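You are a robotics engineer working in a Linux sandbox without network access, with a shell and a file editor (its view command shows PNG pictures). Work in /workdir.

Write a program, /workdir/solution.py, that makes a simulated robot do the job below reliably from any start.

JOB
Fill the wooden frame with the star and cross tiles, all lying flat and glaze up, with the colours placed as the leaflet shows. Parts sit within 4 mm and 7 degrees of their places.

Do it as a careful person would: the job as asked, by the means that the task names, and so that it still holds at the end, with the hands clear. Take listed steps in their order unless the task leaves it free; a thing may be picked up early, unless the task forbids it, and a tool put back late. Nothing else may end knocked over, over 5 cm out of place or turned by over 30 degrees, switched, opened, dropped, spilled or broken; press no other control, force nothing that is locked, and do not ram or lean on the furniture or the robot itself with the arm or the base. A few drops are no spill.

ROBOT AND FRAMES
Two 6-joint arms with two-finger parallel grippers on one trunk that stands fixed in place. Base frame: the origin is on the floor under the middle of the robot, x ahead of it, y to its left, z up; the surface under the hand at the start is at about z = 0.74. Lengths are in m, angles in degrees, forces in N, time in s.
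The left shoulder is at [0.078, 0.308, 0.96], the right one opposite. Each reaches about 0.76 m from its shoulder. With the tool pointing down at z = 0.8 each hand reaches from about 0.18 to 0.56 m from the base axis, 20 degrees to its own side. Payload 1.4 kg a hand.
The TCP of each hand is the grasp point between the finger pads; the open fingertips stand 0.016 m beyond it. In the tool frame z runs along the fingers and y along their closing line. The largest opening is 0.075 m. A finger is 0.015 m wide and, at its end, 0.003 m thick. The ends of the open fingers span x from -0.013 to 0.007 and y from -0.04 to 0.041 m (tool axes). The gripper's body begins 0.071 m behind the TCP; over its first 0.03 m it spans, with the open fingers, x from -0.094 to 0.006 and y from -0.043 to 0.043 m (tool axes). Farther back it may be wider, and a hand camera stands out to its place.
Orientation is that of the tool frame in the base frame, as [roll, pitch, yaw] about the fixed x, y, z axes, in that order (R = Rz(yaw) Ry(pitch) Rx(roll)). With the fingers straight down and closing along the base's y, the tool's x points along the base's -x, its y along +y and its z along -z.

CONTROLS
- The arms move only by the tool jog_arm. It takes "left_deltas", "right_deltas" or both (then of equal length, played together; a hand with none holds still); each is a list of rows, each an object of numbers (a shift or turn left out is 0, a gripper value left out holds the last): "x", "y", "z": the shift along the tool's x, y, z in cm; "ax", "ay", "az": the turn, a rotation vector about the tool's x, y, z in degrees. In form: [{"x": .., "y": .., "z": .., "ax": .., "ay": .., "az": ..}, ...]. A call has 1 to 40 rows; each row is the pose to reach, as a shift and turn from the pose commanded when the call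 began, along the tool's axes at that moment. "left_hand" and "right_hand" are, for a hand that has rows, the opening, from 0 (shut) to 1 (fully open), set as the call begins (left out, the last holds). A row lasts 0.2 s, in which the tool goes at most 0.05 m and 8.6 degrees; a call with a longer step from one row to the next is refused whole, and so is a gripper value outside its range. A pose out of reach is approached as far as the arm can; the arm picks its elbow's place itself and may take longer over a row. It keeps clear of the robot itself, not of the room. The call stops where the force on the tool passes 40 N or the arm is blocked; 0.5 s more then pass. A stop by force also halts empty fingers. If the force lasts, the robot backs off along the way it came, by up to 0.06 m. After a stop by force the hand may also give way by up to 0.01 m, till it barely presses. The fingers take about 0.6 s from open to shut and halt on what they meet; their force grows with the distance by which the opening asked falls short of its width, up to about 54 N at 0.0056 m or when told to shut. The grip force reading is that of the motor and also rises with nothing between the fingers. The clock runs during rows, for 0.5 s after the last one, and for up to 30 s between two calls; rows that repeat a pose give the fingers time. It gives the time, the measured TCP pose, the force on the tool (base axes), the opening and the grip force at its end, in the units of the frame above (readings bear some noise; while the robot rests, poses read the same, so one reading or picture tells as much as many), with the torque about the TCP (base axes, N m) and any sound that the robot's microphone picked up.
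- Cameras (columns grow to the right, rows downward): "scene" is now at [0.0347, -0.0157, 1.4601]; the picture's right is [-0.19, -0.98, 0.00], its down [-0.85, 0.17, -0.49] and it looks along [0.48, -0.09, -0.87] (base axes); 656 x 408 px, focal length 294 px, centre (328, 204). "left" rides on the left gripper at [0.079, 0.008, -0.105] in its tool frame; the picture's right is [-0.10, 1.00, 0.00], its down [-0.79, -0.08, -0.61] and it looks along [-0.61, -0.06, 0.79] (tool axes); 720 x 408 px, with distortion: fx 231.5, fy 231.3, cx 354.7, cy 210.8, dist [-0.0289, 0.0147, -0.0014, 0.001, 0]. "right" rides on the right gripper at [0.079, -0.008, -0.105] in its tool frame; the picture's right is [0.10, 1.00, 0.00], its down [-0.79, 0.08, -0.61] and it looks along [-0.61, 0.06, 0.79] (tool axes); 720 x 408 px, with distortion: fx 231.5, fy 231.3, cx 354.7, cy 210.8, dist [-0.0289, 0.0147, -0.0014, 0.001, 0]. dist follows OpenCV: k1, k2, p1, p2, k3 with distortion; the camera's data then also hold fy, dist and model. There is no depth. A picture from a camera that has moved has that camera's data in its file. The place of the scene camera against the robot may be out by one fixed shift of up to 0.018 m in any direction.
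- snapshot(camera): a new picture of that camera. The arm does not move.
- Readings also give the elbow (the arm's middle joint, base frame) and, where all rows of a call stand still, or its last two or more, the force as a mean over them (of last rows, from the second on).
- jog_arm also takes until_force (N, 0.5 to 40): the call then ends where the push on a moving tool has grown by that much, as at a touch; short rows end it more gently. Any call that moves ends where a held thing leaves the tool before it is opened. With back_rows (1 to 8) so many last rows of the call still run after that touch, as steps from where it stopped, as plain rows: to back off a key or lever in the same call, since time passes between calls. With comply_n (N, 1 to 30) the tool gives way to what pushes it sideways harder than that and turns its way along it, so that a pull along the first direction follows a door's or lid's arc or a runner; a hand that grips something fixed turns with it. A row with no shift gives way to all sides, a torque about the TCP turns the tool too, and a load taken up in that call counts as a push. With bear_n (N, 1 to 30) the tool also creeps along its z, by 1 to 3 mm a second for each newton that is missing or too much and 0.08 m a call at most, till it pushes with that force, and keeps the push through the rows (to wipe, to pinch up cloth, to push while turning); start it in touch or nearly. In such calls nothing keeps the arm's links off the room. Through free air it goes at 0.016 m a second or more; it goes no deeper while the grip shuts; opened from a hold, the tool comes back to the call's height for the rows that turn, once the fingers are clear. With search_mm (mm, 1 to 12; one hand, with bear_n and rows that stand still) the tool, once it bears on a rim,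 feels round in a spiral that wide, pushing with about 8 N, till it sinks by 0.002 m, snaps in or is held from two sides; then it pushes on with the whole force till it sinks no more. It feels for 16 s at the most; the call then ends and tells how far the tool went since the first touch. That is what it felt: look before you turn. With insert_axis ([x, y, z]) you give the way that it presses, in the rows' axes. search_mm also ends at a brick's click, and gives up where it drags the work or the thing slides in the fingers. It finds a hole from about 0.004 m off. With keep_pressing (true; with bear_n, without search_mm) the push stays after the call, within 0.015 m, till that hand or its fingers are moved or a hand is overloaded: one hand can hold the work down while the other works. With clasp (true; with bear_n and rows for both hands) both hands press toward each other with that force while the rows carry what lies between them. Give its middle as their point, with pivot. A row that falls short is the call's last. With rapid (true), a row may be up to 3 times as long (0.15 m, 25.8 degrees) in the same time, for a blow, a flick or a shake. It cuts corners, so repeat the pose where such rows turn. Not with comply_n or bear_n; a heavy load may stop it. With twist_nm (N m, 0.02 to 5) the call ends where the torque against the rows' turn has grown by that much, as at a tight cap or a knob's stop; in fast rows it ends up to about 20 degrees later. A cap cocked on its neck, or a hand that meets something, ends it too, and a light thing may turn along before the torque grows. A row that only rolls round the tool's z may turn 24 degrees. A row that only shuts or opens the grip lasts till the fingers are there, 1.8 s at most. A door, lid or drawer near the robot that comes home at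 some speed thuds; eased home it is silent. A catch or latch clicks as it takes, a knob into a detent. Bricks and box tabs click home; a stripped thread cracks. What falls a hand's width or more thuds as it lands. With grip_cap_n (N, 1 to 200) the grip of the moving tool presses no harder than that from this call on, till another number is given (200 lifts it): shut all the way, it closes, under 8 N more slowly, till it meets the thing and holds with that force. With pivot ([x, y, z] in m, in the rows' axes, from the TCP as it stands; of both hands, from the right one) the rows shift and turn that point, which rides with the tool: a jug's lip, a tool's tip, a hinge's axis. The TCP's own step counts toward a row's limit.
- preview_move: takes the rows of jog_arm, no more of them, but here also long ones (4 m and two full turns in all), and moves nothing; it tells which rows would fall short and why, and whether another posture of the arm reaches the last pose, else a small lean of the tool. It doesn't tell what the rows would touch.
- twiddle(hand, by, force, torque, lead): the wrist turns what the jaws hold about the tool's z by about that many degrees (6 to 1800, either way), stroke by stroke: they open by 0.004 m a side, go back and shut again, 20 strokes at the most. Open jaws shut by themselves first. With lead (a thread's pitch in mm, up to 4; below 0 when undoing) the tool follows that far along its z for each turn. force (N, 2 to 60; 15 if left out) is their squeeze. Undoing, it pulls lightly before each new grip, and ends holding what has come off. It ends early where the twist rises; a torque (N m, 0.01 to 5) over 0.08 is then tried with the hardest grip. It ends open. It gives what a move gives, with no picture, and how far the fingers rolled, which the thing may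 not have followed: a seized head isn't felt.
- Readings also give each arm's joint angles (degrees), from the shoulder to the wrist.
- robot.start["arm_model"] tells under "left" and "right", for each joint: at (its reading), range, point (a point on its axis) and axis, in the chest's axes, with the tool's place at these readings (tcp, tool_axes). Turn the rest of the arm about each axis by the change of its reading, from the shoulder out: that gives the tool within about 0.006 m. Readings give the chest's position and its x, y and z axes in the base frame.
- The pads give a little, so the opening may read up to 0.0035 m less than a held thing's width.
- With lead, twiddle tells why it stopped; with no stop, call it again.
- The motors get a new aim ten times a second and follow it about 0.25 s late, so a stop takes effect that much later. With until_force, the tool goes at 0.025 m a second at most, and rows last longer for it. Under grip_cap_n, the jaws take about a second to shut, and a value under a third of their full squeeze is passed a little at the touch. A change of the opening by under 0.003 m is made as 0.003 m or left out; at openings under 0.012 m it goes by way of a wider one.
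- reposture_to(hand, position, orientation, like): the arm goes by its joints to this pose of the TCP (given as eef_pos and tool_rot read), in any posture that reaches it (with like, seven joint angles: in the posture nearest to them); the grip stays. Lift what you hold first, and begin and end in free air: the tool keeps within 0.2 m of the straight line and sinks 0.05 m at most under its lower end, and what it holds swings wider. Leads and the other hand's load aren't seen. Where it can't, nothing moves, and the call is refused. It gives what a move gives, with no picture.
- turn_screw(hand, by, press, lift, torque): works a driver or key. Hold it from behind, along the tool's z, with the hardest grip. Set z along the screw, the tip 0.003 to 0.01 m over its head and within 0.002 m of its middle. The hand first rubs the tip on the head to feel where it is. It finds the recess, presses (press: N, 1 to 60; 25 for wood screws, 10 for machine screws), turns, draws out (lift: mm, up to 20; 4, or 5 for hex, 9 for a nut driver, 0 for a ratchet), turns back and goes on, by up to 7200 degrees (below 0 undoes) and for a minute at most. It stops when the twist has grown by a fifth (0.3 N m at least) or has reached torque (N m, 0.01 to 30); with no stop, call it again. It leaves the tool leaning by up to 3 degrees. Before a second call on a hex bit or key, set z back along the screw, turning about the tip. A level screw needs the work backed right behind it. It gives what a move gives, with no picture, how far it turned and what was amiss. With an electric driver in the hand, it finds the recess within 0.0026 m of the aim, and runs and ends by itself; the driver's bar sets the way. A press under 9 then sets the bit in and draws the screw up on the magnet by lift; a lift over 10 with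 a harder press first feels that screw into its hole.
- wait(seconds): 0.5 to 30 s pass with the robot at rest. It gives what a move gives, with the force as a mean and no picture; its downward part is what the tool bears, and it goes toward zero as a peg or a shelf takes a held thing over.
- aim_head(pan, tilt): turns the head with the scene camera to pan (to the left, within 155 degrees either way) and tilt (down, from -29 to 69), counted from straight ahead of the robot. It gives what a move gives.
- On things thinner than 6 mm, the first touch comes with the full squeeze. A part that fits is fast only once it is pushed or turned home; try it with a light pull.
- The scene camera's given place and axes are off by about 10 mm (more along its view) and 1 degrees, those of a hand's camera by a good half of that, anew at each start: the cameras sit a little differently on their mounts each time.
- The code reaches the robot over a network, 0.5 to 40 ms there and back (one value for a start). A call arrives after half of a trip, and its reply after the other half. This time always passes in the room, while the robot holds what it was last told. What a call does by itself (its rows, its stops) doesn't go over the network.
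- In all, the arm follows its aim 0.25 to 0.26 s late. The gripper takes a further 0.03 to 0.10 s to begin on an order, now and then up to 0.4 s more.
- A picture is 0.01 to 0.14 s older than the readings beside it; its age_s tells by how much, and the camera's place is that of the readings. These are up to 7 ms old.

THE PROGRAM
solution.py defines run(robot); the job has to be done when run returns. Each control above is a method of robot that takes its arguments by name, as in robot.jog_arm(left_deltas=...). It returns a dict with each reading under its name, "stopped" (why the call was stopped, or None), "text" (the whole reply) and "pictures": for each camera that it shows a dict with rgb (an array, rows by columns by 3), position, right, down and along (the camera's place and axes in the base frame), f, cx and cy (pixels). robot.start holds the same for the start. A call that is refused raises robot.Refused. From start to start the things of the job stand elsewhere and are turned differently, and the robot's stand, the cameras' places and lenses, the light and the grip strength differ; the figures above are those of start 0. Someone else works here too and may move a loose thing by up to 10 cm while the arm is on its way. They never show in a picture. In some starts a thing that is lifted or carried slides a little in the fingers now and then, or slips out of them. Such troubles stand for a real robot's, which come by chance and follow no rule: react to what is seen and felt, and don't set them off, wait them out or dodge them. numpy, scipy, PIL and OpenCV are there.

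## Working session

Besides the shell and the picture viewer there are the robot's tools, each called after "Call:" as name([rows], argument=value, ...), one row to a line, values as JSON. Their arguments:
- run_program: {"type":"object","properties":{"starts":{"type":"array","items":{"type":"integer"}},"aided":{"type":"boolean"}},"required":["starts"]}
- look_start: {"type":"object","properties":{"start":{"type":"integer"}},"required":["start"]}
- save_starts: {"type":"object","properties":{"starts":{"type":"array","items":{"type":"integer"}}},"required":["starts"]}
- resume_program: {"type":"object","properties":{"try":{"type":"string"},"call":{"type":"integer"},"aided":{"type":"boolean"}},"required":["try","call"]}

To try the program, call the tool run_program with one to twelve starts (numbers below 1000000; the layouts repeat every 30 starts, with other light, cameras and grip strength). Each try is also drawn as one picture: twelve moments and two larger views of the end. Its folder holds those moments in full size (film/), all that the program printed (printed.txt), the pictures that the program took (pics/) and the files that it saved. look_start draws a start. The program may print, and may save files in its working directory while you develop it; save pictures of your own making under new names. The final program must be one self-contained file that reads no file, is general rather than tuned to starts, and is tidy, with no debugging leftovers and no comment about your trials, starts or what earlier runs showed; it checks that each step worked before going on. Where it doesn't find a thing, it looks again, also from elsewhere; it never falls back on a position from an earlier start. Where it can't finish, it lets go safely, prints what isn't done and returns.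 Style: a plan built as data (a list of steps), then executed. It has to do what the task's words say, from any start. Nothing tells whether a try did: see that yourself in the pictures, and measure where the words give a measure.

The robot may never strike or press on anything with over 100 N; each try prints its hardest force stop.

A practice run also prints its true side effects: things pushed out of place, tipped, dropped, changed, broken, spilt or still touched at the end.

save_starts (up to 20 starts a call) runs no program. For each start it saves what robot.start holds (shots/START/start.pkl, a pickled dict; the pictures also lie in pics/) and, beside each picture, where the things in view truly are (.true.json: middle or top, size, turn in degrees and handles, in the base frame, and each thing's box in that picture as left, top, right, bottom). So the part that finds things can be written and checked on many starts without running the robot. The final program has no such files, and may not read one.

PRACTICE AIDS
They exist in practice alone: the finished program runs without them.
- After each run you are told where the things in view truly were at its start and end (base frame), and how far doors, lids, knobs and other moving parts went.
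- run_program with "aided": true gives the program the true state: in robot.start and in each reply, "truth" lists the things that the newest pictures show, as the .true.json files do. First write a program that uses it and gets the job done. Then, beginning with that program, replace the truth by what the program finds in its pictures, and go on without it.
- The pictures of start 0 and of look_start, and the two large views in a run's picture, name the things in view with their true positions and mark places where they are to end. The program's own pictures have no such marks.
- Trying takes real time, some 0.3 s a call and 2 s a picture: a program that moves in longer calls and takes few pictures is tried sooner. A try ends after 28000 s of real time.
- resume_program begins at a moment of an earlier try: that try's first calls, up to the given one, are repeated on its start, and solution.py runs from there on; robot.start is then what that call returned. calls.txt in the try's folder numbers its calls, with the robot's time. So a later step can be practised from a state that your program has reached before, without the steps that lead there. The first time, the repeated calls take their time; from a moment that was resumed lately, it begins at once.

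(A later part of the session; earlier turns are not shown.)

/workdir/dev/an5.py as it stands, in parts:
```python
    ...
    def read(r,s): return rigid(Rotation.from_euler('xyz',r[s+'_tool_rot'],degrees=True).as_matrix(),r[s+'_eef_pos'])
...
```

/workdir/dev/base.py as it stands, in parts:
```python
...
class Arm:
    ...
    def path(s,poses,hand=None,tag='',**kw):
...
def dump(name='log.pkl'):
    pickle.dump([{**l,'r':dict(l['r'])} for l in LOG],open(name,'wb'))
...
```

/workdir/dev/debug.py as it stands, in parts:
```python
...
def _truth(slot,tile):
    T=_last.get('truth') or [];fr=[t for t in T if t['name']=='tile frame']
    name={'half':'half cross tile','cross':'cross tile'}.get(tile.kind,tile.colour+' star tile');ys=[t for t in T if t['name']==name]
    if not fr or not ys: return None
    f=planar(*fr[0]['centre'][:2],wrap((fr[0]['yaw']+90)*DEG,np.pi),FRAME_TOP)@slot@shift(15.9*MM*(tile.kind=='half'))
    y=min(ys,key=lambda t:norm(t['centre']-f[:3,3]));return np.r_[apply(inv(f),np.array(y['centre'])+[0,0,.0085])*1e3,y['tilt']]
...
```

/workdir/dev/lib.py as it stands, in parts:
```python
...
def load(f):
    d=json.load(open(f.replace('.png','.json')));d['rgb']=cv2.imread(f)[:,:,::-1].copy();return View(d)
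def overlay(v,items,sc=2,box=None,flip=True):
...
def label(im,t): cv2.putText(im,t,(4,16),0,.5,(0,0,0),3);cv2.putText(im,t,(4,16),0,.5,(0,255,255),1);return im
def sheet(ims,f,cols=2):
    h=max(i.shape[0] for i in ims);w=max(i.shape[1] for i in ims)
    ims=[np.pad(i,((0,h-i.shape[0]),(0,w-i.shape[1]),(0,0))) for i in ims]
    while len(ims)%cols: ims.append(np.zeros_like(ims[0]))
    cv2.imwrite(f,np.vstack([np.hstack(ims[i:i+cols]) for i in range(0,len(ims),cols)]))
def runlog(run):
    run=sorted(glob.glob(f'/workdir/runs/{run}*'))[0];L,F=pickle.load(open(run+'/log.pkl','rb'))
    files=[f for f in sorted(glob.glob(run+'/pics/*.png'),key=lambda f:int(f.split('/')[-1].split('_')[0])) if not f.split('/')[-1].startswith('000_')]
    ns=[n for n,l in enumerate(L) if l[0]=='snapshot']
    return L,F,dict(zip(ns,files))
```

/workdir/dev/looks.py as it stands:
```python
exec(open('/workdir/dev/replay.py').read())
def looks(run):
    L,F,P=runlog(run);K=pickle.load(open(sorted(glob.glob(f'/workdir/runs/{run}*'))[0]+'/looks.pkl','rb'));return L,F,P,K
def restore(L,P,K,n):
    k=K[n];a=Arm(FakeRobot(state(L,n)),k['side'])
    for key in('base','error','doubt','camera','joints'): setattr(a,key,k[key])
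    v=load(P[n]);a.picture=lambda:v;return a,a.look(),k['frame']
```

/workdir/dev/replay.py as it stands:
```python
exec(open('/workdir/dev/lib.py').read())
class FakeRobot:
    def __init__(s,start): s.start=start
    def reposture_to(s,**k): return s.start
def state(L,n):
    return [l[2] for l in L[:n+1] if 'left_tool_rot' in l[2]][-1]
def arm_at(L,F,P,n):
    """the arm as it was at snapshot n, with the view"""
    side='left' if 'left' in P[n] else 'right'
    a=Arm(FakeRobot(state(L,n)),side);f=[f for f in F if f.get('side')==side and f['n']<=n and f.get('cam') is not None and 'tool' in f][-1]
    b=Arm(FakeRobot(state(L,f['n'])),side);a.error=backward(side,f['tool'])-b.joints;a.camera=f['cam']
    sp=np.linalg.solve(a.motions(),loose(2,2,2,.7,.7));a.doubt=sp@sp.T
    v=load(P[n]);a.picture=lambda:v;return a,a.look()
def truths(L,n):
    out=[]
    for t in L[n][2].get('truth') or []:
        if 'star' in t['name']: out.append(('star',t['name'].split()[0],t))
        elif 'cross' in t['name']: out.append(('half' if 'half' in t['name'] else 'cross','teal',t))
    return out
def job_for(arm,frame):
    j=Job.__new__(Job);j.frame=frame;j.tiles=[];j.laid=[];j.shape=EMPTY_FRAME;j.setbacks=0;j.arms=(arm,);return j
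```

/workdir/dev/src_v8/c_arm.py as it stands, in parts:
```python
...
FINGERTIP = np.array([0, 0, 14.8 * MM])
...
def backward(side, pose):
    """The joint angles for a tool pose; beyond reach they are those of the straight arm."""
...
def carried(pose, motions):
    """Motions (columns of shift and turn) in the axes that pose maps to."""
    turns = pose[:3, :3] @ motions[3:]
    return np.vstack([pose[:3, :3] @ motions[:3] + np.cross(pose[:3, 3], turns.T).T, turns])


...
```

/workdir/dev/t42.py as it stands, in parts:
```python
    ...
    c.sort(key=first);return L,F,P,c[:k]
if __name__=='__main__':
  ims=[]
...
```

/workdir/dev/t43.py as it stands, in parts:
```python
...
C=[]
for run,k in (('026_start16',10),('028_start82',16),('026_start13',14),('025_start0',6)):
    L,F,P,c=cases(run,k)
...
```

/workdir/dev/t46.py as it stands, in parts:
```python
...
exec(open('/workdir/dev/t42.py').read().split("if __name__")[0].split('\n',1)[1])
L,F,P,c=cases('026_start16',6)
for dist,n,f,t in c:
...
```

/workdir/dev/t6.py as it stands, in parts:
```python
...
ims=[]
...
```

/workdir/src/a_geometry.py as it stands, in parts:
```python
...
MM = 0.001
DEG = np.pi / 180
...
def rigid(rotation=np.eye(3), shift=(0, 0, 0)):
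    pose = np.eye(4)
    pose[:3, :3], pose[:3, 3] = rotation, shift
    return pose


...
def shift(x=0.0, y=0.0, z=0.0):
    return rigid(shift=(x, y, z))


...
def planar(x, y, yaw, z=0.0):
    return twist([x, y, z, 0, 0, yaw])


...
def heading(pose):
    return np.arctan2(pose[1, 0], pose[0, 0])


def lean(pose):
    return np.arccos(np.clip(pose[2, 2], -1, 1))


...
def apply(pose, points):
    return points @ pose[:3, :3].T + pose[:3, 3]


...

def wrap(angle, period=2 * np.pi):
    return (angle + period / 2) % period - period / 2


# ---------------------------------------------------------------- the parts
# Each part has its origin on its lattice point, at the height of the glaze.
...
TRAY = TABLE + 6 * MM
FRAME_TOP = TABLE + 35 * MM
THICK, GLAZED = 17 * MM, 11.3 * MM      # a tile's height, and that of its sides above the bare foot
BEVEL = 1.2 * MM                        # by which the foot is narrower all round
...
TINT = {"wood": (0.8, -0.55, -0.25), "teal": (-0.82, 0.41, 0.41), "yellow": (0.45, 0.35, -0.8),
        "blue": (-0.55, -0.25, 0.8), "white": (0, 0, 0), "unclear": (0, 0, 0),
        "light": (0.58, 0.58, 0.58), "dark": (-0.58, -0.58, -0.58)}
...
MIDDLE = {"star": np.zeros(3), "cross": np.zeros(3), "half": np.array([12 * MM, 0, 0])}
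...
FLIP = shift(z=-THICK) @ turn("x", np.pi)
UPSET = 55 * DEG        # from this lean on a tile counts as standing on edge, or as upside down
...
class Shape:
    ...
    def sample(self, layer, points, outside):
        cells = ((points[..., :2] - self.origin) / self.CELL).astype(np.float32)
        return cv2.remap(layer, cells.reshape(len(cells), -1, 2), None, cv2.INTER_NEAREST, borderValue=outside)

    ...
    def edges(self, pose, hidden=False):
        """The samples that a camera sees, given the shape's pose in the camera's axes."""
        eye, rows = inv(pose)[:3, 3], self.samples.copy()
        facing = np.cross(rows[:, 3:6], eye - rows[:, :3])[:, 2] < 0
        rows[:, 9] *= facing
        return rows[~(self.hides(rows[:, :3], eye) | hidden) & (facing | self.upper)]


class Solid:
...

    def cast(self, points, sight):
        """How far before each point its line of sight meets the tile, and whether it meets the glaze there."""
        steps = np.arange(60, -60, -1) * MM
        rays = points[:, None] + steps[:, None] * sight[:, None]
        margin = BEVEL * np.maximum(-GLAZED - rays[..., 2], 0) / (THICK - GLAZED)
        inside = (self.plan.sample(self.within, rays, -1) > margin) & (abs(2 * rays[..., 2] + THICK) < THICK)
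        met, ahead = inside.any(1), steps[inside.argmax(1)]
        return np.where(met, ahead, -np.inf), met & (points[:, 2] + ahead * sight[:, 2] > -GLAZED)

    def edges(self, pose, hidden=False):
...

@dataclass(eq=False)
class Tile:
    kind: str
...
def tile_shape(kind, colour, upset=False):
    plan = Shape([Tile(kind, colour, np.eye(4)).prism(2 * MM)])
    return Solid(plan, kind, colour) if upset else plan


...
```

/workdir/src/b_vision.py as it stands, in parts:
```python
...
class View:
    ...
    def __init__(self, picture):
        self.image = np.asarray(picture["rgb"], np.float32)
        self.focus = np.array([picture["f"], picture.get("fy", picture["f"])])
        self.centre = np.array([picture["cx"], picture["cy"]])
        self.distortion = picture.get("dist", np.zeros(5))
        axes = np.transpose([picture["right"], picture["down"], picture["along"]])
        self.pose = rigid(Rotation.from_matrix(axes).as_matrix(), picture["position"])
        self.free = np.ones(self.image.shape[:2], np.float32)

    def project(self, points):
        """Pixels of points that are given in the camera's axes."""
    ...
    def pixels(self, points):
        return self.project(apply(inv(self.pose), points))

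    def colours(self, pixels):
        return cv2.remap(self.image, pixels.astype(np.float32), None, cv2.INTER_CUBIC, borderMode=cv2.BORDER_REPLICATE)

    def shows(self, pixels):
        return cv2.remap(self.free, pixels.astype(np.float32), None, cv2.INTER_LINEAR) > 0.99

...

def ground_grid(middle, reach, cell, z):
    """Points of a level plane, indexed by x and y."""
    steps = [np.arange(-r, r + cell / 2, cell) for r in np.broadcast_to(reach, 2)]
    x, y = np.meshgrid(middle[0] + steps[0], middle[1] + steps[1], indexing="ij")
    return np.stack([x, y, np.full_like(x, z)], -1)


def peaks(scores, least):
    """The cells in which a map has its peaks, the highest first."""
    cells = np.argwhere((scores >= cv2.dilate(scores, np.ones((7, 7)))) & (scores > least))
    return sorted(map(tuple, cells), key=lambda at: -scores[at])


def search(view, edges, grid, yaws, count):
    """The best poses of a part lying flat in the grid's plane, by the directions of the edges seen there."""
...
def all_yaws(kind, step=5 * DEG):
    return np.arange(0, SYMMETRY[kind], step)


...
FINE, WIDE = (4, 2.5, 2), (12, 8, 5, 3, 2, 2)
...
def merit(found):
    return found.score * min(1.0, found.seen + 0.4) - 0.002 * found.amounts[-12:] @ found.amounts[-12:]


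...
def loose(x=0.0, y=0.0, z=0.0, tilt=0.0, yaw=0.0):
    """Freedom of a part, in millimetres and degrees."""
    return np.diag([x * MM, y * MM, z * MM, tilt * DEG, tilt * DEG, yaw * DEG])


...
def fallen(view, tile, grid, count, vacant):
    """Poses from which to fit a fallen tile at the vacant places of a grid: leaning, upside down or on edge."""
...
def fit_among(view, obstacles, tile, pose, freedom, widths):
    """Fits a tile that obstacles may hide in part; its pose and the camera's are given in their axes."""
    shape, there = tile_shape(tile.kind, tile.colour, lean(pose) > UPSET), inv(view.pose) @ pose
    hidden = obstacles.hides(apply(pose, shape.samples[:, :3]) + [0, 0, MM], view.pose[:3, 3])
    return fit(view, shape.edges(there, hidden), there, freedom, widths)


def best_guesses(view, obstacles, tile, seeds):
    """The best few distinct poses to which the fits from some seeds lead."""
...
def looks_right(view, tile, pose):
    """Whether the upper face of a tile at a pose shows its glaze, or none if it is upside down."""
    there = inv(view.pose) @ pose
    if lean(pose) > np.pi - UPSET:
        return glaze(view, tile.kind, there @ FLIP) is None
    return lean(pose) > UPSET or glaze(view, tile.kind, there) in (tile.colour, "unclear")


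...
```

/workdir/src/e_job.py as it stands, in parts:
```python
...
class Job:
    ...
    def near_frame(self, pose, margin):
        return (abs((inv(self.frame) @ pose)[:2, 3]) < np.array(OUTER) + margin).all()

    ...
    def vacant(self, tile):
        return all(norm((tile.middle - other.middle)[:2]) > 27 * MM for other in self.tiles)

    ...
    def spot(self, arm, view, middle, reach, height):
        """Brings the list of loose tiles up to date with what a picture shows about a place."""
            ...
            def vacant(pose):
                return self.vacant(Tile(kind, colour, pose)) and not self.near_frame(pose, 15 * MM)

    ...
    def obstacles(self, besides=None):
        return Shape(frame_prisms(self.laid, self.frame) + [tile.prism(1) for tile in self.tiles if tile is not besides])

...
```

```bash
cd /workdir && for s in 0 2; do grep -A4 RESCUE runs/030_start$s/notes.txt | grep -E "RESCUE| tile " | cut -c1-75; done; grep -E "LOOK|FALLEN" runs/030_start2/notes.txt | awk '$1>=200 && $1<=260' | cut -c1-100
```

```text
127 RESCUE half teal (263 -486 739.7 -147.4) err [  7.1 -17.9   0.5] tilt 8
135  tile (262 -487 739.6 99.3) sc 0.85 seen 1.00 dq [ 0.7 -0.7  0.6 -2.7 -
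245 RESCUE half teal (364 -187 769.5 -34.5) err [-4.0  7.2  3.7] tilt 86 tr
357 RESCUE half teal (489 511 764.8 -87.1) err [105.1 684.5  21.2] tilt 67 
363  tile (489 510 765.4 -94.5) sc 0.55 seen 1.00 dq [ 0.9  1.2  0.1  0.8 -
383 RESCUE half teal (471 511 767.9 13.8) err [ 98.7 709.8   4.9] tilt 105 
386 TROUBLE in rescue a fallen tile cannot be taken sc 0.42
389 RESCUE half teal (484 515 740.2 -128.6) err [ 98.1 708.9   2.0] tilt 98
395  tile (484 513 740.6 -179.7) sc 0.62 seen 1.00 dq [ 1.3 -1.5  2.3 -0.0 
408 RESCUE half teal (487 510 761.9 7.2) err [112.6 708.1  -5.1] tilt 93 tr
414  tile (489 511 760.8 3.7) sc 0.63 seen 1.00 dq [ 1.3 -2.8  3.4  0.2 -0.
426 RESCUE half teal (493 511 767.0 179.0) err [100.4 707.7  -1.4] tilt 92 
432  tile (492 511 768.1 -167.3) sc 0.61 seen 1.00 dq [ 0.9 -3.4  4.3 -0.9 
480 RESCUE half teal (488 505 766.2 18.6) err [113.5 705.1   0.9] tilt 100 
486  tile (490 505 766.2 18.3) sc 0.61 seen 1.00 dq [ 0.5 -0.3  1.8  1.4 -1
506 RESCUE half teal (533 508 766.5 -84.1) err [150.1 682.8  23.4] tilt 70 
512  tile (534 510 766.4 -61.1) sc 0.55 seen 1.00 dq [-0.0 -4.6  5.3  0.8 -
146 RESCUE cross teal (329 -334 765.8 -3.6) err [13.3  4.0  3.9] tilt 90 tr
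152  tile (328 -333 764.8 -2.6) sc 0.72 seen 1.00 dq [ 3.4  0.8 -2.6  1.4  
314 RESCUE half teal (577 96 768.9 -158.8) err [ 60.2 427.7   1.4] tilt 73 
320  tile (577 95 768.3 -158.0) sc 0.40 seen 1.00 dq [ 2.1 -2.3  1.8 -1.1 -
348 RESCUE star blue (550 103 773.8 -146.5) err [84.9 -7.4 18.1] tilt 78 tr
354  tile (550 103 774.0 -151.9) sc 0.44 seen 1.00 dq [ 3.5  0.2  0.1 -2.0 
378 RESCUE half teal (473 43 769.0 172.7) err [176.4 266.7  10.9] tilt 95 t
416 RESCUE half teal (539 110 743.1 78.2) err [247.1 373.5   5.6] tilt 64 t
422 TROUBLE in see_tile the tile is not where it was sc 0.26
428 RESCUE half teal (506 174 751.4 -98.0) err [204.6 407.8  -0.7] tilt 55 
431 TROUBLE in rescue a fallen tile cannot be taken sc 0.16
598 RESCUE half teal (580 162 754.5 -158.8) err [ 67.0 478.7 -11.6] tilt 97
601 TROUBLE in rescue a fallen tile cannot be taken sc 0.32
606 RESCUE half teal (655 116 776.8 73.5) err [150.7 459.1  32.6] tilt 62 t
612 TROUBLE in see_tile the tile is not where it was sc 0.26
620 RESCUE half teal (739 161 754.2 6.3) err [250.9 490.6   1.7] tilt 157 t
623 TROUBLE in rescue a fallen tile cannot be taken sc 0.26
626 RESCUE half teal (756 207 757.9 -164.5) err [237.5 532.4  -8.6] tilt 17
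629 TROUBLE in shove the tile is out of reach sc 0.19
632 RESCUE half teal (744 194 769.2 -177.1) err [225.2 528.8   4.1] tilt 10
635 TROUBLE in rescue a fallen tile cannot be taken sc 0.26
204 LOOK 300 -278 missing {('half', 'teal'): 1}
206 FALLEN None
206 LOOK 300 -300 missing {('half', 'teal'): 1}
208 FALLEN None
208 LOOK 430 -300 missing {('half', 'teal'): 1}
210 FALLEN None
210 LOOK 296 -120 missing {('half', 'teal'): 1}
218 FALLEN None
218 LOOK 385 -133 missing {('half', 'teal'): 1}
226 FALLEN None
226 LOOK 300 -100 missing {('half', 'teal'): 1}
234 FALLEN None
234 LOOK 300 -480 missing {('half', 'teal'): 1}
236 FALLEN None
236 LOOK 430 -100 missing {('half', 'teal'): 1}
244 FALLEN None
244 LOOK 503 -400 missing {('half', 'teal'): 1}
246 FALLEN None
246 LOOK 430 -480 missing {('half', 'teal'): 1}
248 FALLEN None
248 LOOK 308 -38 missing {('half', 'teal'): 1}
256 FALLEN None
256 LOOK 397 -50 missing {('half', 'teal'): 1}
```

View /workdir/runs/030_start0/film.png

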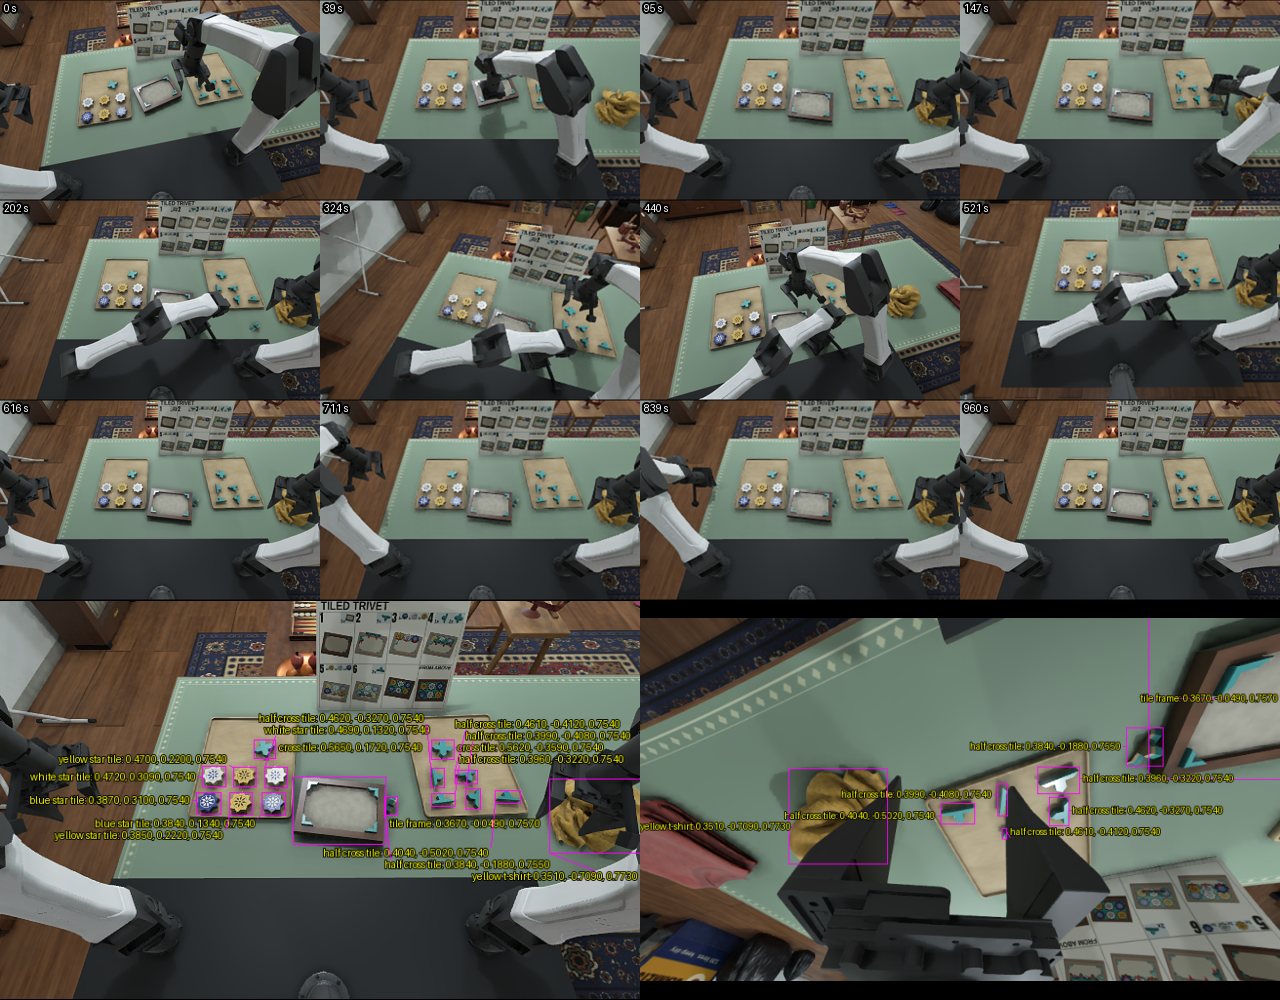

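```bash
cd /workdir && cat dev/lib.py | head -40; cat > dev/t48.py <<'E'
exec(open('/workdir/dev/lib.py').read())
R=[];Bd=[]
for r in sorted(glob.glob('/workdir/runs/0[23]*')):
    if not os.path.exists(r+'/log.pkl'): continue
    L,F=pickle.load(open(r+'/log.pkl','rb'));m=[]
    for n,(name,kw,d) in enumerate(L):
        for side,o in(('left',1),('right',-1)):
            if side+'_deltas' in kw and side+'_joint angles' in d:
                q=np.array(d[side+'_joint angles']);p=d[side+'_eef_pos']
                qq=backward(side,rigid(Rotation.from_euler('xyz',d[side+'_tool_rot'],degrees=True).as_matrix(),p))/DEG
                m.append(-o*qq[0])
                if "robot's body" in d['text'] and (not Bd or Bd[-1][0]!=r or n>Bd[-1][1]+60): Bd.append((r,n));print(r[14:],n,side,np.round(p,2),qq.round())
    if '/030' not in r and '/029' not in r: R.append(max(m))
print(np.sort(np.round(R))[-25:])
E
python3 dev/t48.py
```

```text
import json,glob,pickle,sys,os,time
def src(*names):
    return '\n'.join(open('/workdir/src/'+f).read() for f in sorted(os.listdir('/workdir/src')) if f.endswith('.py') and (not names or f[0] in names))
exec(src(*os.environ.get('PARTS','')))
np.set_printoptions(precision=2,suppress=True,linewidth=200)
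def load(f):
    d=json.load(open(f.replace('.png','.json')));d['rgb']=cv2.imread(f)[:,:,::-1].copy();return View(d)
def overlay(v,items,sc=2,box=None,flip=True):
    im=cv2.resize(v.image[:,:,::-1].astype(np.uint8),None,fx=sc,fy=sc,interpolation=cv2.INTER_CUBIC);allp=[]
    for edges,pose,col in items:
        if not len(edges): continue
        px=v.project(apply(pose,edges[:,:3]));ok=v.shows(px[None])[0];allp.append(px)
        for p,o in zip(px,ok):
            cv2.circle(im,tuple(((p+.5)*sc*16-8).astype(int).tolist()),int(6*sc) if o else 6,col if o else (128,128,128),-1,cv2.LINE_AA,4)
    if isinstance(box,str):
        a=np.vstack(allp);box=np.r_[np.maximum(a.min(0)-20,0),a.max(0)+20]
    if box is not None:
        b=(np.array(box)*sc).astype(int);im=im[b[1]:b[3],b[0]:b[2]]
    return im[::-1,::-1].copy() if flip else im
def label(im,t): cv2.putText(im,t,(4,16),0,.5,(0,0,0),3);cv2.putText(im,t,(4,16),0,.5,(0,255,255),1);return im
def sheet(ims,f,cols=2):
    h=max(i.shape[0] for i in ims);w=max(i.shape[1] for i in ims)
    ims=[np.pad(i,((0,h-i.shape[0]),(0,w-i.shape[1]),(0,0))) for i in ims]
    while len(ims)%cols: ims.append(np.zeros_like(ims[0]))
    cv2.imwrite(f,np.vstack([np.hstack(ims[i:i+cols]) for i in range(0,len(ims),cols)]))
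def runlog(run):
    run=sorted(glob.glob(f'/workdir/runs/{run}*'))[0];L,F=pickle.load(open(run+'/log.pkl','rb'))
    files=[f for f in sorted(glob.glob(run+'/pics/*.png'),key=lambda f:int(f.split('/')[-1].split('_')[0])) if not f.split('/')[-1].startswith('000_')]
    ns=[n for n,l in enumerate(L) if l[0]=='snapshot']
    return L,F,dict(zip(ns,files))
022_start23 37 right [ 0.26 -0.    0.78] [ 62.  36. 106.  32.  99. -19.]
023_start24 113 right [ 0.27 -0.02  0.78] [ 57.  19. 138.  -8.  89. -31.]
024_start10 42 left [0.26 0.01 0.78] [-56.  35. 106.  36.  99.  40.]
024_start13 42 left [0.26 0.05 0.78] [-57.  35. 109.  40.  90.  42.]
024_start24 68 right [ 0.26 -0.05  0.78] [ 54.  28. 118.  26.  88. -31.]
024_start5 42 right [ 0.24 -0.    0.78] [ 60.  39. 101.  41.  87. -23.]
024_start7 363 left [ 0.22 -0.06  0.84] [-69.  37.  88.  51.  92.  36.]
025_start9 642 left [ 0.32 -0.08  0.84] [-65.  32.  99.  25.  52. -54.]
029_start82 102 right [0.24 0.19 0.78] [71. 58. 63. 40. 96. 10.]
030_start0 113 left [ 0.2  -0.17  0.78] [-68.  76.  31.  85.  91. -96.]
030_start0 188 left [ 0.19 -0.17  0.77] [-68.  77.  29.  86.  91. -96.]
030_start0 295 left [ 0.2  -0.17  0.77] [-68.  78.  28.  86.  92. -96.]
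030_start1 192 left [0.24 0.46 0.85] [  7.   2. 151.  32.  53. 114.]
[59. 59. 59. 60. 60. 60. 61. 61. 61. 62. 62. 63. 63. 63. 63. 64. 65. 65. 66. 66. 67. 67. 68. 69. 71.]
```

```bash
cd /workdir && cat > dev/t49.py <<'E'
exec(open('/workdir/dev/looks.py').read())
L,F,P,K=looks('030_start2');ims=[]
for n in (206,208,210):
    arm,v,fr=restore(L,P,K,n);j=job_for(arm,fr);aim=np.array([.3,-.278]);j.spot(arm,v,aim,.2,TRAY+THICK)
    c=np.array([.292,-.249,.748]);sought=Tile('half','teal',shift(*aim));grid=ground_grid(aim,.1,1.5*MM,TRAY+THICK)
    vac=lambda pose: j.vacant(Tile('half','teal',pose)) and not j.near_frame(pose,15*MM)
    print(n,[(np.round(p[:2,3]*1e3).tolist(),round(heading(p)/DEG),vac(p)) for p in search(v,tile_shape('half','teal').top,grid,all_yaws('half'),8)])
    G=[]
    for pose in best_guesses(v,j.obstacles(),sought,fallen(v,sought,grid,8,vac)):
        f=fit_among(v,j.obstacles(),sought,pose,loose(2,2,2,3,3),WIDE[2:]);p=v.pose@f.pose;G.append(f);print('  %.2f'%merit(f),(p[:3,3]*1e3).round(),round(lean(p)/DEG),vac(p),looks_right(v,sought,p))
    px=v.pixels(c[None])[0];f=G[0]
    ims.append(label(overlay(v,[],4,np.maximum(np.r_[px-[50,45],px+[50,45]],0)),str(n)))
sheet(ims,'/workdir/dev/a.png',3)
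E
rm -f dev/a.png; python3 dev/t49.py
```

```text
206 [([308.0, -258.0], 85, True), ([292.0, -262.0], 85, True), ([389.0, -308.0], 5, True), ([397.0, -300.0], 180, True), ([346.0, -183.0], -100, True), ([370.0, -189.0], 85, True), ([331.0, -181.0], -95, True), ([325.0, -181.0], -95, True)]
  0.49 [ 318. -271.  771.] 101 True True
  0.30 [ 291. -259.  770.] 69 True True
  0.50 [ 397. -300.  763.] 50 True False
  0.50 [ 325. -176.  769.] 60 True True
  0.47 [ 331. -177.  769.] 60 True True
  0.46 [ 393. -310.  767.] 49 True False
  0.35 [ 289. -260.  775.] 67 True True
  0.47 [ 392. -302.  768.] 49 True False
208 [([308.0, -261.0], 85, True), ([292.0, -265.0], 90, True), ([388.0, -324.0], 0, True), ([388.0, -306.0], 0, True), ([340.0, -189.0], 85, True), ([323.0, -186.0], 85, True), ([347.0, -181.0], -95, True), ([397.0, -316.0], 180, True)]
  0.57 [ 347. -181.  764.] 58 True True
  0.60 [ 351. -182.  765.] 57 True True
  0.38 [ 340. -184.  770.] 58 True True
  0.55 [ 348. -187.  772.] 57 True True
  0.49 [ 322. -181.  768.] 57 True True
  0.50 [ 348. -181.  764.] 20 True False
  0.37 [ 334. -184.  771.] 58 True True
  0.53 [ 350. -181.  765.] 17 True False
210 [([365.0, -189.0], 85, True), ([391.0, -348.0], 0, True), ([391.0, -321.0], 0, True), ([391.0, -338.0], 0, True), ([371.0, -181.0], -95, True), ([397.0, -300.0], 175, True), ([397.0, -332.0], -175, True), ([398.0, -345.0], -175, True)]
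  0.45 [ 398. -323.  772.] 71 True True
  0.32 [ 367. -184.  768.] 59 True True
  0.45 [ 398. -338.  773.] 71 True True
  0.45 [ 372. -182.  764.] 59 True True
  0.46 [ 362. -185.  771.] 59 True True
  0.32 [ 368. -185.  770.] 59 True True
  0.27 [ 399. -349.  772.] 71 True True
  0.43 [ 401. -298.  763.] 40 True False
```

View /workdir/dev/a.png

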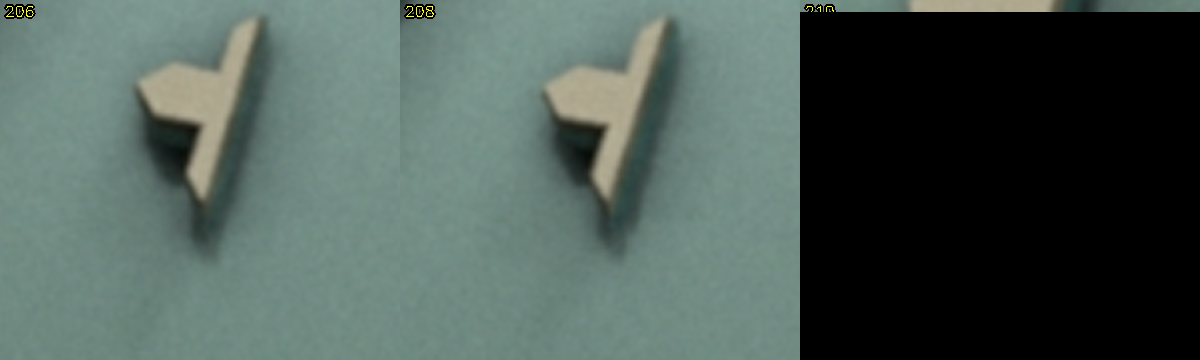

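```bash
cd /workdir && cat > dev/t49.py <<'E'
exec(open('/workdir/dev/looks.py').read())
L,F,P,K=looks('030_start2');ims=[]
for n in (206,208):
    arm,v,fr=restore(L,P,K,n);j=job_for(arm,fr);aim=np.array([.3,-.278]);j.spot(arm,v,aim,.2,TRAY+THICK)
    c=np.array([.292,-.249,.748]);sought=Tile('half','teal',shift(*aim));grid=ground_grid(aim,.1,1.5*MM,TRAY+THICK)
    p=search(v,tile_shape('half','teal').top,grid,all_yaws('half'),8)[0]@FLIP;print(p.round(3))
    for k,fr in enumerate((loose(4,4,4,8,8),loose(4,4,4,1,8))):
        f=fit_among(v,j.obstacles(),sought,p,fr,WIDE);q=v.pose@f.pose;print(merit(f),f.score,f.seen,q[:3,3]*1e3,lean(q)/DEG)
        px=v.pixels(c[None])[0];e=tile_shape('half','teal',True).edges(f.pose)
        ims.append(label(overlay(v,[(e[(e[:,9]==0)&e[:,6:9].any(1)],f.pose,(255,0,255)),(e[(e[:,9]==0)&~e[:,6:9].any(1)],f.pose,(0,0,255)),(e[e[:,9]==1],f.pose,(0,255,255))],3,np.maximum(np.r_[px-[50,45],px+[50,45]],0)),str(n)))
sheet(ims,'/workdir/dev/a.png',4)
E
rm -f dev/a.png; python3 dev/t49.py
```

```text
[[ 0.09  1.    0.    0.31]
 [ 1.   -0.09 -0.   -0.26]
 [ 0.    0.   -1.    0.75]
 [ 0.    0.    0.    1.  ]]
0.370034212445244 0.4081146661276793 1.0 [ 311.09 -261.93  748.1 ] 146.84060002946228
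0.36278809821760566 0.37270085090469035 1.0 [ 309.9  -256.41  741.3 ] 178.21465071559732
[[ 0.09  1.    0.    0.31]
 [ 1.   -0.09 -0.   -0.26]
 [ 0.    0.   -1.    0.75]
 [ 0.    0.    0.    1.  ]]
0.38591664664586534 0.41848908793614603 1.0 [ 308.69 -263.74  751.83] 150.52809418673905
0.4135435356876242 0.4140543423463782 1.0 [ 307.73 -260.4   745.38] 179.54967299654166
```

View /workdir/dev/a.png

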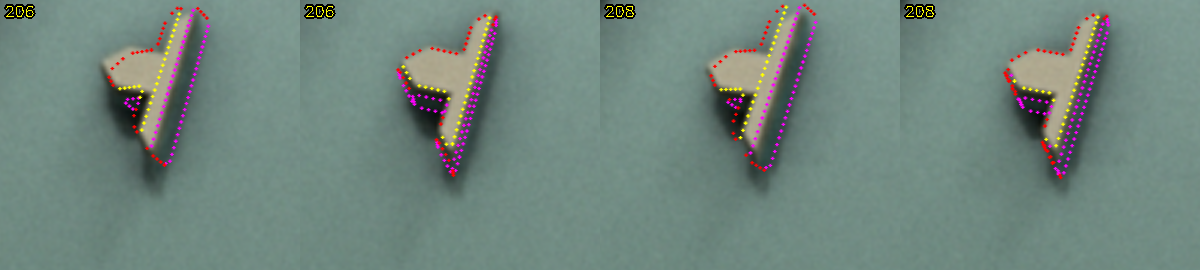

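```bash
cd /workdir && cat dev/replay.py; cat > dev/odd.py <<'E'
exec(open('/workdir/dev/looks.py').read())
from multiprocessing import Pool
def all_cases():
    C=[]
    for run in ('026_start16','026_start13','028_start82','029_start82','030_start0','030_start1','030_start2','030_start3')+tuple(os.environ.get('MORE','').split()):
        L,F,P=runlog(run);used=[];pos=[];neg=[]
        ns=[int(l.split()[0]) for l in open(glob.glob('/workdir/runs/'+run)[0]+'/notes.txt') if ' spot ' in l]
        for n in ns:
            if n not in P: continue
            d=json.load(open(P[n].replace('.png','.json')));eye=np.array(d['position']);v=load(P[n]);hit=None
            for t in L[n][2].get('truth') or []:
                if 'tile' in t['name'] and t.get('tilt',0)>80:
                    px=v.pixels(np.array([t['centre']]))[0]
                    if norm(eye-t['centre'])<.31 and 60<px[0]<660 and 30<px[1]<330: hit=t
            key=np.r_[eye,hit['centre'] if hit else [0,0,0]]
            if all(norm(key-u)>.02 for u in used): used.append(key);(pos if hit else neg).append((run,n,hit))
        C+=pos[:8]+(neg[-40:] if run in('030_start0','030_start2') else neg[-6:])
    return C
_c={}
def scene(run,n):
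    if run not in _c:
        _c.clear();_c[run]=looks(run) if run>'027' else (*runlog(run),None)
    L,F,P,K=_c[run]
    if K: arm,v,fr=restore(L,P,K,n)
    else:
        arm,v=arm_at(L,F,P,n);t=[t for d in L[:n+1] for t in d[2].get('truth') or [] if t['name']=='tile frame'][-1];fr=planar(*t['centre'][:2],wrap((t['yaw']+90)*DEG,np.pi),FRAME_TOP)
    j=job_for(arm,fr);aim=apply(arm.tool,FINGERTIP)[:2];j.spot(arm,v,aim,.2,TRAY+THICK);return j,arm,v,aim
if __name__=='__main__' and sys.argv[0].endswith('odd.py'):
    C=all_cases();pickle.dump(C,open('/workdir/dev/odd.pkl','wb'));print(len(C),Counter((r,h and (h['name'],round(h['tilt'],-1))) for r,n,h in C))
E
python3 dev/odd.py
```

```text
exec(open('/workdir/dev/lib.py').read())
class FakeRobot:
    def __init__(s,start): s.start=start
    def reposture_to(s,**k): return s.start
def state(L,n):
    return [l[2] for l in L[:n+1] if 'left_tool_rot' in l[2]][-1]
def arm_at(L,F,P,n):
    """the arm as it was at snapshot n, with the view"""
    side='left' if 'left' in P[n] else 'right'
    a=Arm(FakeRobot(state(L,n)),side);f=[f for f in F if f.get('side')==side and f['n']<=n and f.get('cam') is not None and 'tool' in f][-1]
    b=Arm(FakeRobot(state(L,f['n'])),side);a.error=backward(side,f['tool'])-b.joints;a.camera=f['cam']
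    sp=np.linalg.solve(a.motions(),loose(2,2,2,.7,.7));a.doubt=sp@sp.T
    v=load(P[n]);a.picture=lambda:v;return a,a.look()
def truths(L,n):
    out=[]
    for t in L[n][2].get('truth') or []:
        if 'star' in t['name']: out.append(('star',t['name'].split()[0],t))
        elif 'cross' in t['name']: out.append(('half' if 'half' in t['name'] else 'cross','teal',t))
    return out
def job_for(arm,frame):
    j=Job.__new__(Job);j.frame=frame;j.tiles=[];j.laid=[];j.shape=EMPTY_FRAME;j.setbacks=0;j.arms=(arm,);return j
152 Counter({('030_start2', None): 40, ('030_start0', None): 33, ('026_start16', ('cross tile', 180)): 8, ('026_start13', ('half cross tile', 90)): 8, ('028_start82', ('half cross tile', 90)): 8, ('030_start0', ('half cross tile', 90)): 8, ('026_start16', None): 6, ('026_start13', None): 6, ('028_start82', None): 6, ('030_start1', None): 6, ('030_start3', None): 6, ('029_start82', ('half cross tile', 90)): 4, ('029_start82', None): 4, ('030_start2', ('half cross tile', 180)): 3, ('030_start1', ('cross tile', 90)): 2, ('030_start2', ('cross tile', 90)): 2, ('030_start3', ('half cross tile', 90)): 2})
```

```bash
cd /workdir && python3 - <<'E'
p='src/a_geometry.py';s=open(p).read()
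old=s[s.index("    def cast(self, points, sight):"):s.index("@dataclass(eq=False)\nclass Tile:")]
new='''    def cast(self, points, eye):
        """How far before each point its line of sight meets the tile, and whether it meets the glaze there."""
        sight, steps = unit(eye - points), np.arange(60, -60, -1) * MM
        rays = points[:, None] + steps[:, None] * sight[:, None]
        margin = BEVEL * np.maximum(-GLAZED - rays[..., 2], 0) / (THICK - GLAZED)
        inside = (self.plan.sample(self.within, rays, -1) > margin) & (abs(2 * rays[..., 2] + THICK) < THICK)
        met, ahead = inside.any(1), steps[inside.argmax(1)]
        return np.where(met, ahead, -np.inf), met & (points[:, 2] + ahead * sight[:, 2] > -GLAZED)

    def edges(self, pose, hidden=False):
        eye, rows = inv(pose)[:3, 3], self.samples.copy()
        aside = MM * unit(np.cross(eye - rows[:, :3], rows[:, 3:6]))
        (_, on, _), (left, _, right) = zip(*(self.cast(rows[:, :3] + k * aside, eye) for k in (1, 0, -1)))
        rows[:, 6:9] = np.outer(1.0 * left - right, self.tint)
        return rows[(on < 2 * MM) & ~(hidden | left & right)]

    def faces(self, pose):
        """Points, in the camera's axes, toward which it sees the glaze, and those toward which it sees the bare foot."""
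        points = ground_grid(pose[:2, 3], 45 * MM, 1.5 * MM, pose[2, 3])
        ahead, glazed = self.cast(apply(inv(pose), points.reshape(-1, 3)), inv(pose)[:3, 3])
        masks = np.array([glazed, np.isfinite(ahead) & ~glazed], np.uint8).reshape(2, *points.shape[:2])
        return [points[cv2.erode(mask, np.ones((2, 2))) > 0] for mask in masks]


'''
s=s.replace(old,new)
s=s.replace('''def wrap(angle''','''def unit(vectors):
    return vectors / norm(vectors, axis=-1, keepdims=True)


def wrap(angle''')
q='src/b_vision.py';t=open(q).read()
gg=t[t.index("def ground_grid("):t.index("def peaks(")]
t=t.replace(gg,'');s=s.replace("# ---------------------------------------------------------------- the parts",gg+"# ---------------------------------------------------------------- the parts")
open(p,'w').write(s);open(q,'w').write(t)
E
cat > dev/t50.py <<'E'
exec(open('/workdir/dev/odd.py').read())
C=pickle.load(open('/workdir/dev/odd.pkl','rb'))
def one(case):
    run,n,t=case;j,arm,v,aim=scene(run,n);out=[]
    kind='cross' if t and t['name']=='cross tile' else 'half'
    if t: aim=np.array(t['centre'][:2])+[.02,-.02]
    sought=Tile(kind,'teal',shift(*aim));grid=ground_grid(aim,.1,1.5*MM,TRAY+THICK);ob=j.obstacles()
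    vac=lambda pose: j.vacant(Tile(kind,'teal',pose)) and not j.near_frame(pose,15*MM)
    for seed in fallen(v,sought,grid,8,vac):
        if lean(seed)<UPSET: continue
        fr=carried(inv(seed)@shift(*apply(seed,MIDDLE[kind])),loose(4,4,4,float(sys.argv[1]),8))
        f=fit_among(v,ob,sought,seed,fr,WIDE)
        if merit(f)<.3: continue
        p=v.pose@f.pose
        if lean(p)<UPSET or not vac(p): continue
        c=apply(p,np.array([15.9*MM*(kind=='half'),0,-THICK/2]));err=norm((c-t['centre'])[:2]) if t else 1
        cols=[]
        for pts in tile_shape(kind,'teal',True).faces(f.pose):
            px=v.project(pts)[None];cols.append(np.log(np.maximum(v.colours(px)[0][v.shows(px)[0]],0)+5) if len(pts) else np.zeros((0,3)))
        out.append(dict(m=merit(f),pose=p,err=err,cols=cols))
    return case,sorted(out,key=lambda o:-o['m'])[:40]
with Pool(2) as p: R=p.map(one,C,8)
pickle.dump(R,open('/workdir/dev/t50.pkl','wb'))
E
time python3 dev/t50.py 2; cat > dev/t51.py <<'E'
exec(open('/workdir/dev/lib.py').read())
R=pickle.load(open('/workdir/dev/t50.pkl','rb'))
def st(o):
    g,b=o['cols'];T=np.array(TINT['teal']);md=lambda x:np.median(x) if len(x) else np.nan
    return 'm %.2f lean %3.0f e %2.0f g %3d %.2f (%.2f) b %3d warm %.2f (%.2f)'%(o['m'],lean(o['pose'])/DEG,min(o['err']*1e3,99),len(g),md(g@T),np.mean(g@T>.35) if len(g) else 0,len(b),md(b@[1,0,-1]),np.mean(b@[1,0,-1]>.05) if len(b) else 0)
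for (run,n,t),O in R:
    if t: print(run[2:],n,round(t['tilt']),st(O[0]) if O else None)
for (run,n,t),O in sorted([r for r in R if not r[0][2] and r[1]],key=lambda r:-r[1][0]['m'])[:12]: print('NEG',run[2:],n,st(O[0]))
E
python3 dev/t51.py
```

```text
6_start16 385 180 m 0.64 lean 179 e  9 g  87 0.27 (0.34) b 633 warm 0.18 (0.99)
6_start16 395 180 m 0.69 lean 180 e  8 g 137 0.37 (0.57) b 667 warm 0.18 (0.99)
6_start16 469 180 m 0.69 lean 180 e 10 g 164 0.42 (0.66) b 648 warm 0.18 (1.00)
6_start16 491 180 m 0.55 lean 175 e  9 g  52 0.18 (0.13) b 811 warm 0.18 (0.99)
6_start16 617 180 m 0.66 lean 180 e  3 g 130 0.34 (0.48) b 761 warm 0.18 (1.00)
6_start16 637 180 m 0.65 lean 179 e 12 g  72 0.28 (0.31) b 680 warm 0.18 (0.99)
6_start16 639 180 m 0.70 lean 179 e  9 g 123 0.35 (0.50) b 704 warm 0.18 (1.00)
6_start16 732 180 m 0.74 lean 180 e 21 g 166 0.44 (0.64) b 592 warm 0.18 (0.99)
6_start13 333 90 m 0.84 lean  90 e 19 g 320 0.64 (0.99) b 130 warm 0.28 (0.84)
6_start13 461 90 m 0.66 lean  91 e 20 g 334 0.47 (0.77) b 107 warm 0.23 (0.76)
6_start13 529 90 m 0.81 lean  90 e 19 g 273 0.64 (0.82) b 105 warm 0.26 (0.81)
6_start13 533 90 m 0.56 lean  90 e 16 g 282 0.59 (0.84) b 350 warm 0.32 (0.99)
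6_start13 979 90 m 0.65 lean  90 e 19 g 331 0.54 (0.87) b 100 warm 0.28 (0.85)
6_start13 989 90 m 0.82 lean  90 e 19 g 484 0.61 (0.98) b  41 warm 0.08 (0.59)
6_start13 1079 90 m 0.71 lean  91 e 24 g 259 0.60 (0.93) b 332 warm 0.32 (0.99)
6_start13 1232 90 m 0.50 lean  87 e 43 g 139 0.61 (0.65) b 252 warm 0.33 (0.97)
8_start82 148 90 m 0.85 lean  90 e 29 g 239 0.56 (0.77) b  92 warm 0.32 (1.00)
8_start82 156 90 m 0.66 lean  89 e 63 g 355 0.46 (0.67) b  53 warm 0.27 (0.68)
8_start82 164 90 m 0.64 lean  87 e 82 g 329 0.45 (0.70) b  42 warm 0.10 (0.55)
8_start82 166 90 m 0.66 lean  90 e 35 g 376 0.39 (0.53) b  84 warm 0.32 (1.00)
8_start82 168 90 m 0.76 lean  90 e 35 g 337 0.18 (0.40) b  64 warm 0.30 (1.00)
8_start82 176 90 m 0.50 lean  90 e 85 g 514 0.53 (0.74) b   8 warm -0.47 (0.12)
8_start82 188 90 m 0.82 lean  89 e 29 g 458 0.48 (0.67) b  73 warm 0.31 (1.00)
8_start82 320 90 m 0.68 lean  89 e 18 g 160 0.61 (0.84) b  15 warm 0.10 (0.80)
9_start82 41 90 m 0.74 lean  90 e 22 g 337 0.17 (0.36) b  68 warm 0.30 (1.00)
9_start82 47 90 m 0.67 lean  88 e 20 g 236 0.74 (0.97) b  92 warm 0.39 (1.00)
9_start82 81 90 m 0.67 lean  89 e 22 g 316 0.45 (0.76) b  56 warm 0.24 (0.98)
9_start82 87 90 m 0.88 lean  91 e 23 g 140 0.58 (0.94) b  58 warm 0.35 (1.00)
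0_start0 127 90 m 0.85 lean  90 e 19 g 262 0.80 (1.00) b 131 warm 0.19 (0.79)
0_start0 135 90 m 0.86 lean  89 e 21 g 267 0.88 (1.00) b 114 warm 0.20 (0.75)
0_start0 170 90 m 0.84 lean  91 e 11 g 236 0.61 (0.98) b 348 warm 0.24 (0.94)
0_start0 172 90 m 0.44 lean 174 e 75 g  12 0.13 (0.00) b 316 warm -0.12 (0.00)
0_start0 174 90 m 0.83 lean  90 e 10 g 252 0.64 (0.94) b 385 warm 0.25 (0.97)
0_start0 245 90 m 0.69 lean  91 e  7 g 208 0.74 (0.96) b  91 warm 0.19 (0.78)
0_start0 282 90 m 0.54 lean 176 e 99 g  60 -0.08 (0.03) b 319 warm 0.18 (1.00)
0_start0 343 90 m 0.49 lean  85 e 14 g 218 -0.08 (0.27) b  63 warm 0.24 (0.67)
0_start1 126 90 m 0.77 lean  90 e  8 g 246 0.66 (0.98) b  96 warm 0.24 (0.80)
0_start1 132 90 m 0.78 lean  90 e 10 g 244 0.91 (0.95) b  97 warm 0.25 (0.81)
0_start2 146 90 m 0.84 lean  91 e 15 g 276 0.48 (0.90) b 111 warm 0.13 (0.64)
0_start2 152 90 m 0.75 lean  90 e 11 g 244 0.90 (0.99) b 129 warm 0.20 (0.83)
0_start2 206 180 m 0.43 lean 175 e 21 g  17 0.19 (0.00) b 281 warm 0.18 (0.98)
0_start2 218 180 m 0.65 lean 178 e 20 g  25 0.19 (0.00) b 352 warm 0.19 (0.99)
0_start2 570 180 m 0.52 lean 178 e 16 g  25 0.14 (0.00) b 313 warm 0.18 (0.99)
0_start3 116 90 m 0.90 lean  91 e 15 g 276 0.72 (1.00) b 129 warm 0.26 (0.81)
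0_start3 122 90 m 0.85 lean  91 e 16 g 263 0.85 (1.00) b 113 warm 0.28 (0.81)
NEG 0_start2 540 m 0.76 lean 179 e 99 g   0 nan (0.00) b 209 warm -0.12 (0.00)
NEG 0_start0 480 m 0.70 lean  92 e 99 g 165 0.06 (0.00) b  63 warm 0.48 (1.00)
NEG 0_start0 408 m 0.69 lean  93 e 99 g 166 0.06 (0.00) b  68 warm 0.44 (1.00)
NEG 0_start0 158 m 0.67 lean  92 e 99 g 193 0.74 (0.99) b  97 warm -0.15 (0.00)
NEG 0_start0 339 m 0.62 lean  87 e 99 g 278 -0.01 (0.13) b  31 warm 0.32 (0.74)
NEG 0_start0 389 m 0.60 lean  95 e 99 g 274 0.06 (0.00) b 117 warm 0.49 (1.00)
NEG 0_start0 512 m 0.57 lean 179 e 99 g 120 0.12 (0.00) b 241 warm -0.16 (0.24)
NEG 0_start0 395 m 0.56 lean  89 e 99 g 241 0.05 (0.00) b  87 warm 0.06 (0.67)
NEG 0_start0 67 m 0.56 lean 176 e 99 g 135 0.37 (0.65) b 276 warm -0.06 (0.06)
NEG 0_start1 207 m 0.56 lean 175 e 99 g   3 0.11 (0.00) b 286 warm -0.04 (0.14)
NEG 0_start0 486 m 0.56 lean  90 e 99 g 262 0.06 (0.00) b 110 warm 0.06 (0.56)
NEG 0_start0 432 m 0.56 lean  88 e 99 g 246 0.06 (0.00) b  98 warm 0.50 (1.00)
real	3m33.683s
user	6m40.254s
sys	0m5.564s
```

```bash
cd /workdir && cat > dev/t48.py <<'E'
exec(open('/workdir/dev/lib.py').read())
R=[]
for r in sorted(glob.glob('/workdir/runs/02[2-8]*')):
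    if not os.path.exists(r+'/log.pkl'): continue
    L,F=pickle.load(open(r+'/log.pkl','rb'));m=[]
    for n,(name,kw,d) in enumerate(L):
        for side,o in(('left',1),('right',-1)):
            if side+'_deltas' in kw and side+'_joint angles' in d:
                p=d[side+'_eef_pos'];m.append((round(o*p[1],3),round(p[0],2),round(p[2],2),r[14:],n))
    R.append(min(m))
for r in sorted(R)[:14]: print(r)
E
python3 dev/t48.py
```

```text
(-0.281, 0.29, 0.77, '026_start7', 621)
(-0.268, 0.31, 0.78, '028_start67', 422)
(-0.24, 0.29, 0.77, '025_start2', 524)
(-0.226, 0.28, 0.77, '026_start2', 731)
(-0.193, 0.27, 0.77, '026_start23', 435)
(-0.189, 0.3, 0.79, '024_start24', 405)
(-0.172, 0.34, 0.8, '028_start64', 213)
(-0.164, 0.35, 0.8, '023_start4', 148)
(-0.159, 0.31, 0.81, '027_start50', 514)
(-0.157, 0.47, 0.77, '025_start7', 550)
(-0.152, 0.46, 0.77, '028_start62', 416)
(-0.15, 0.38, 0.81, '025_start9', 334)
(-0.145, 0.31, 0.82, '027_start47', 556)
(-0.139, 0.36, 0.8, '027_start39', 377)
```

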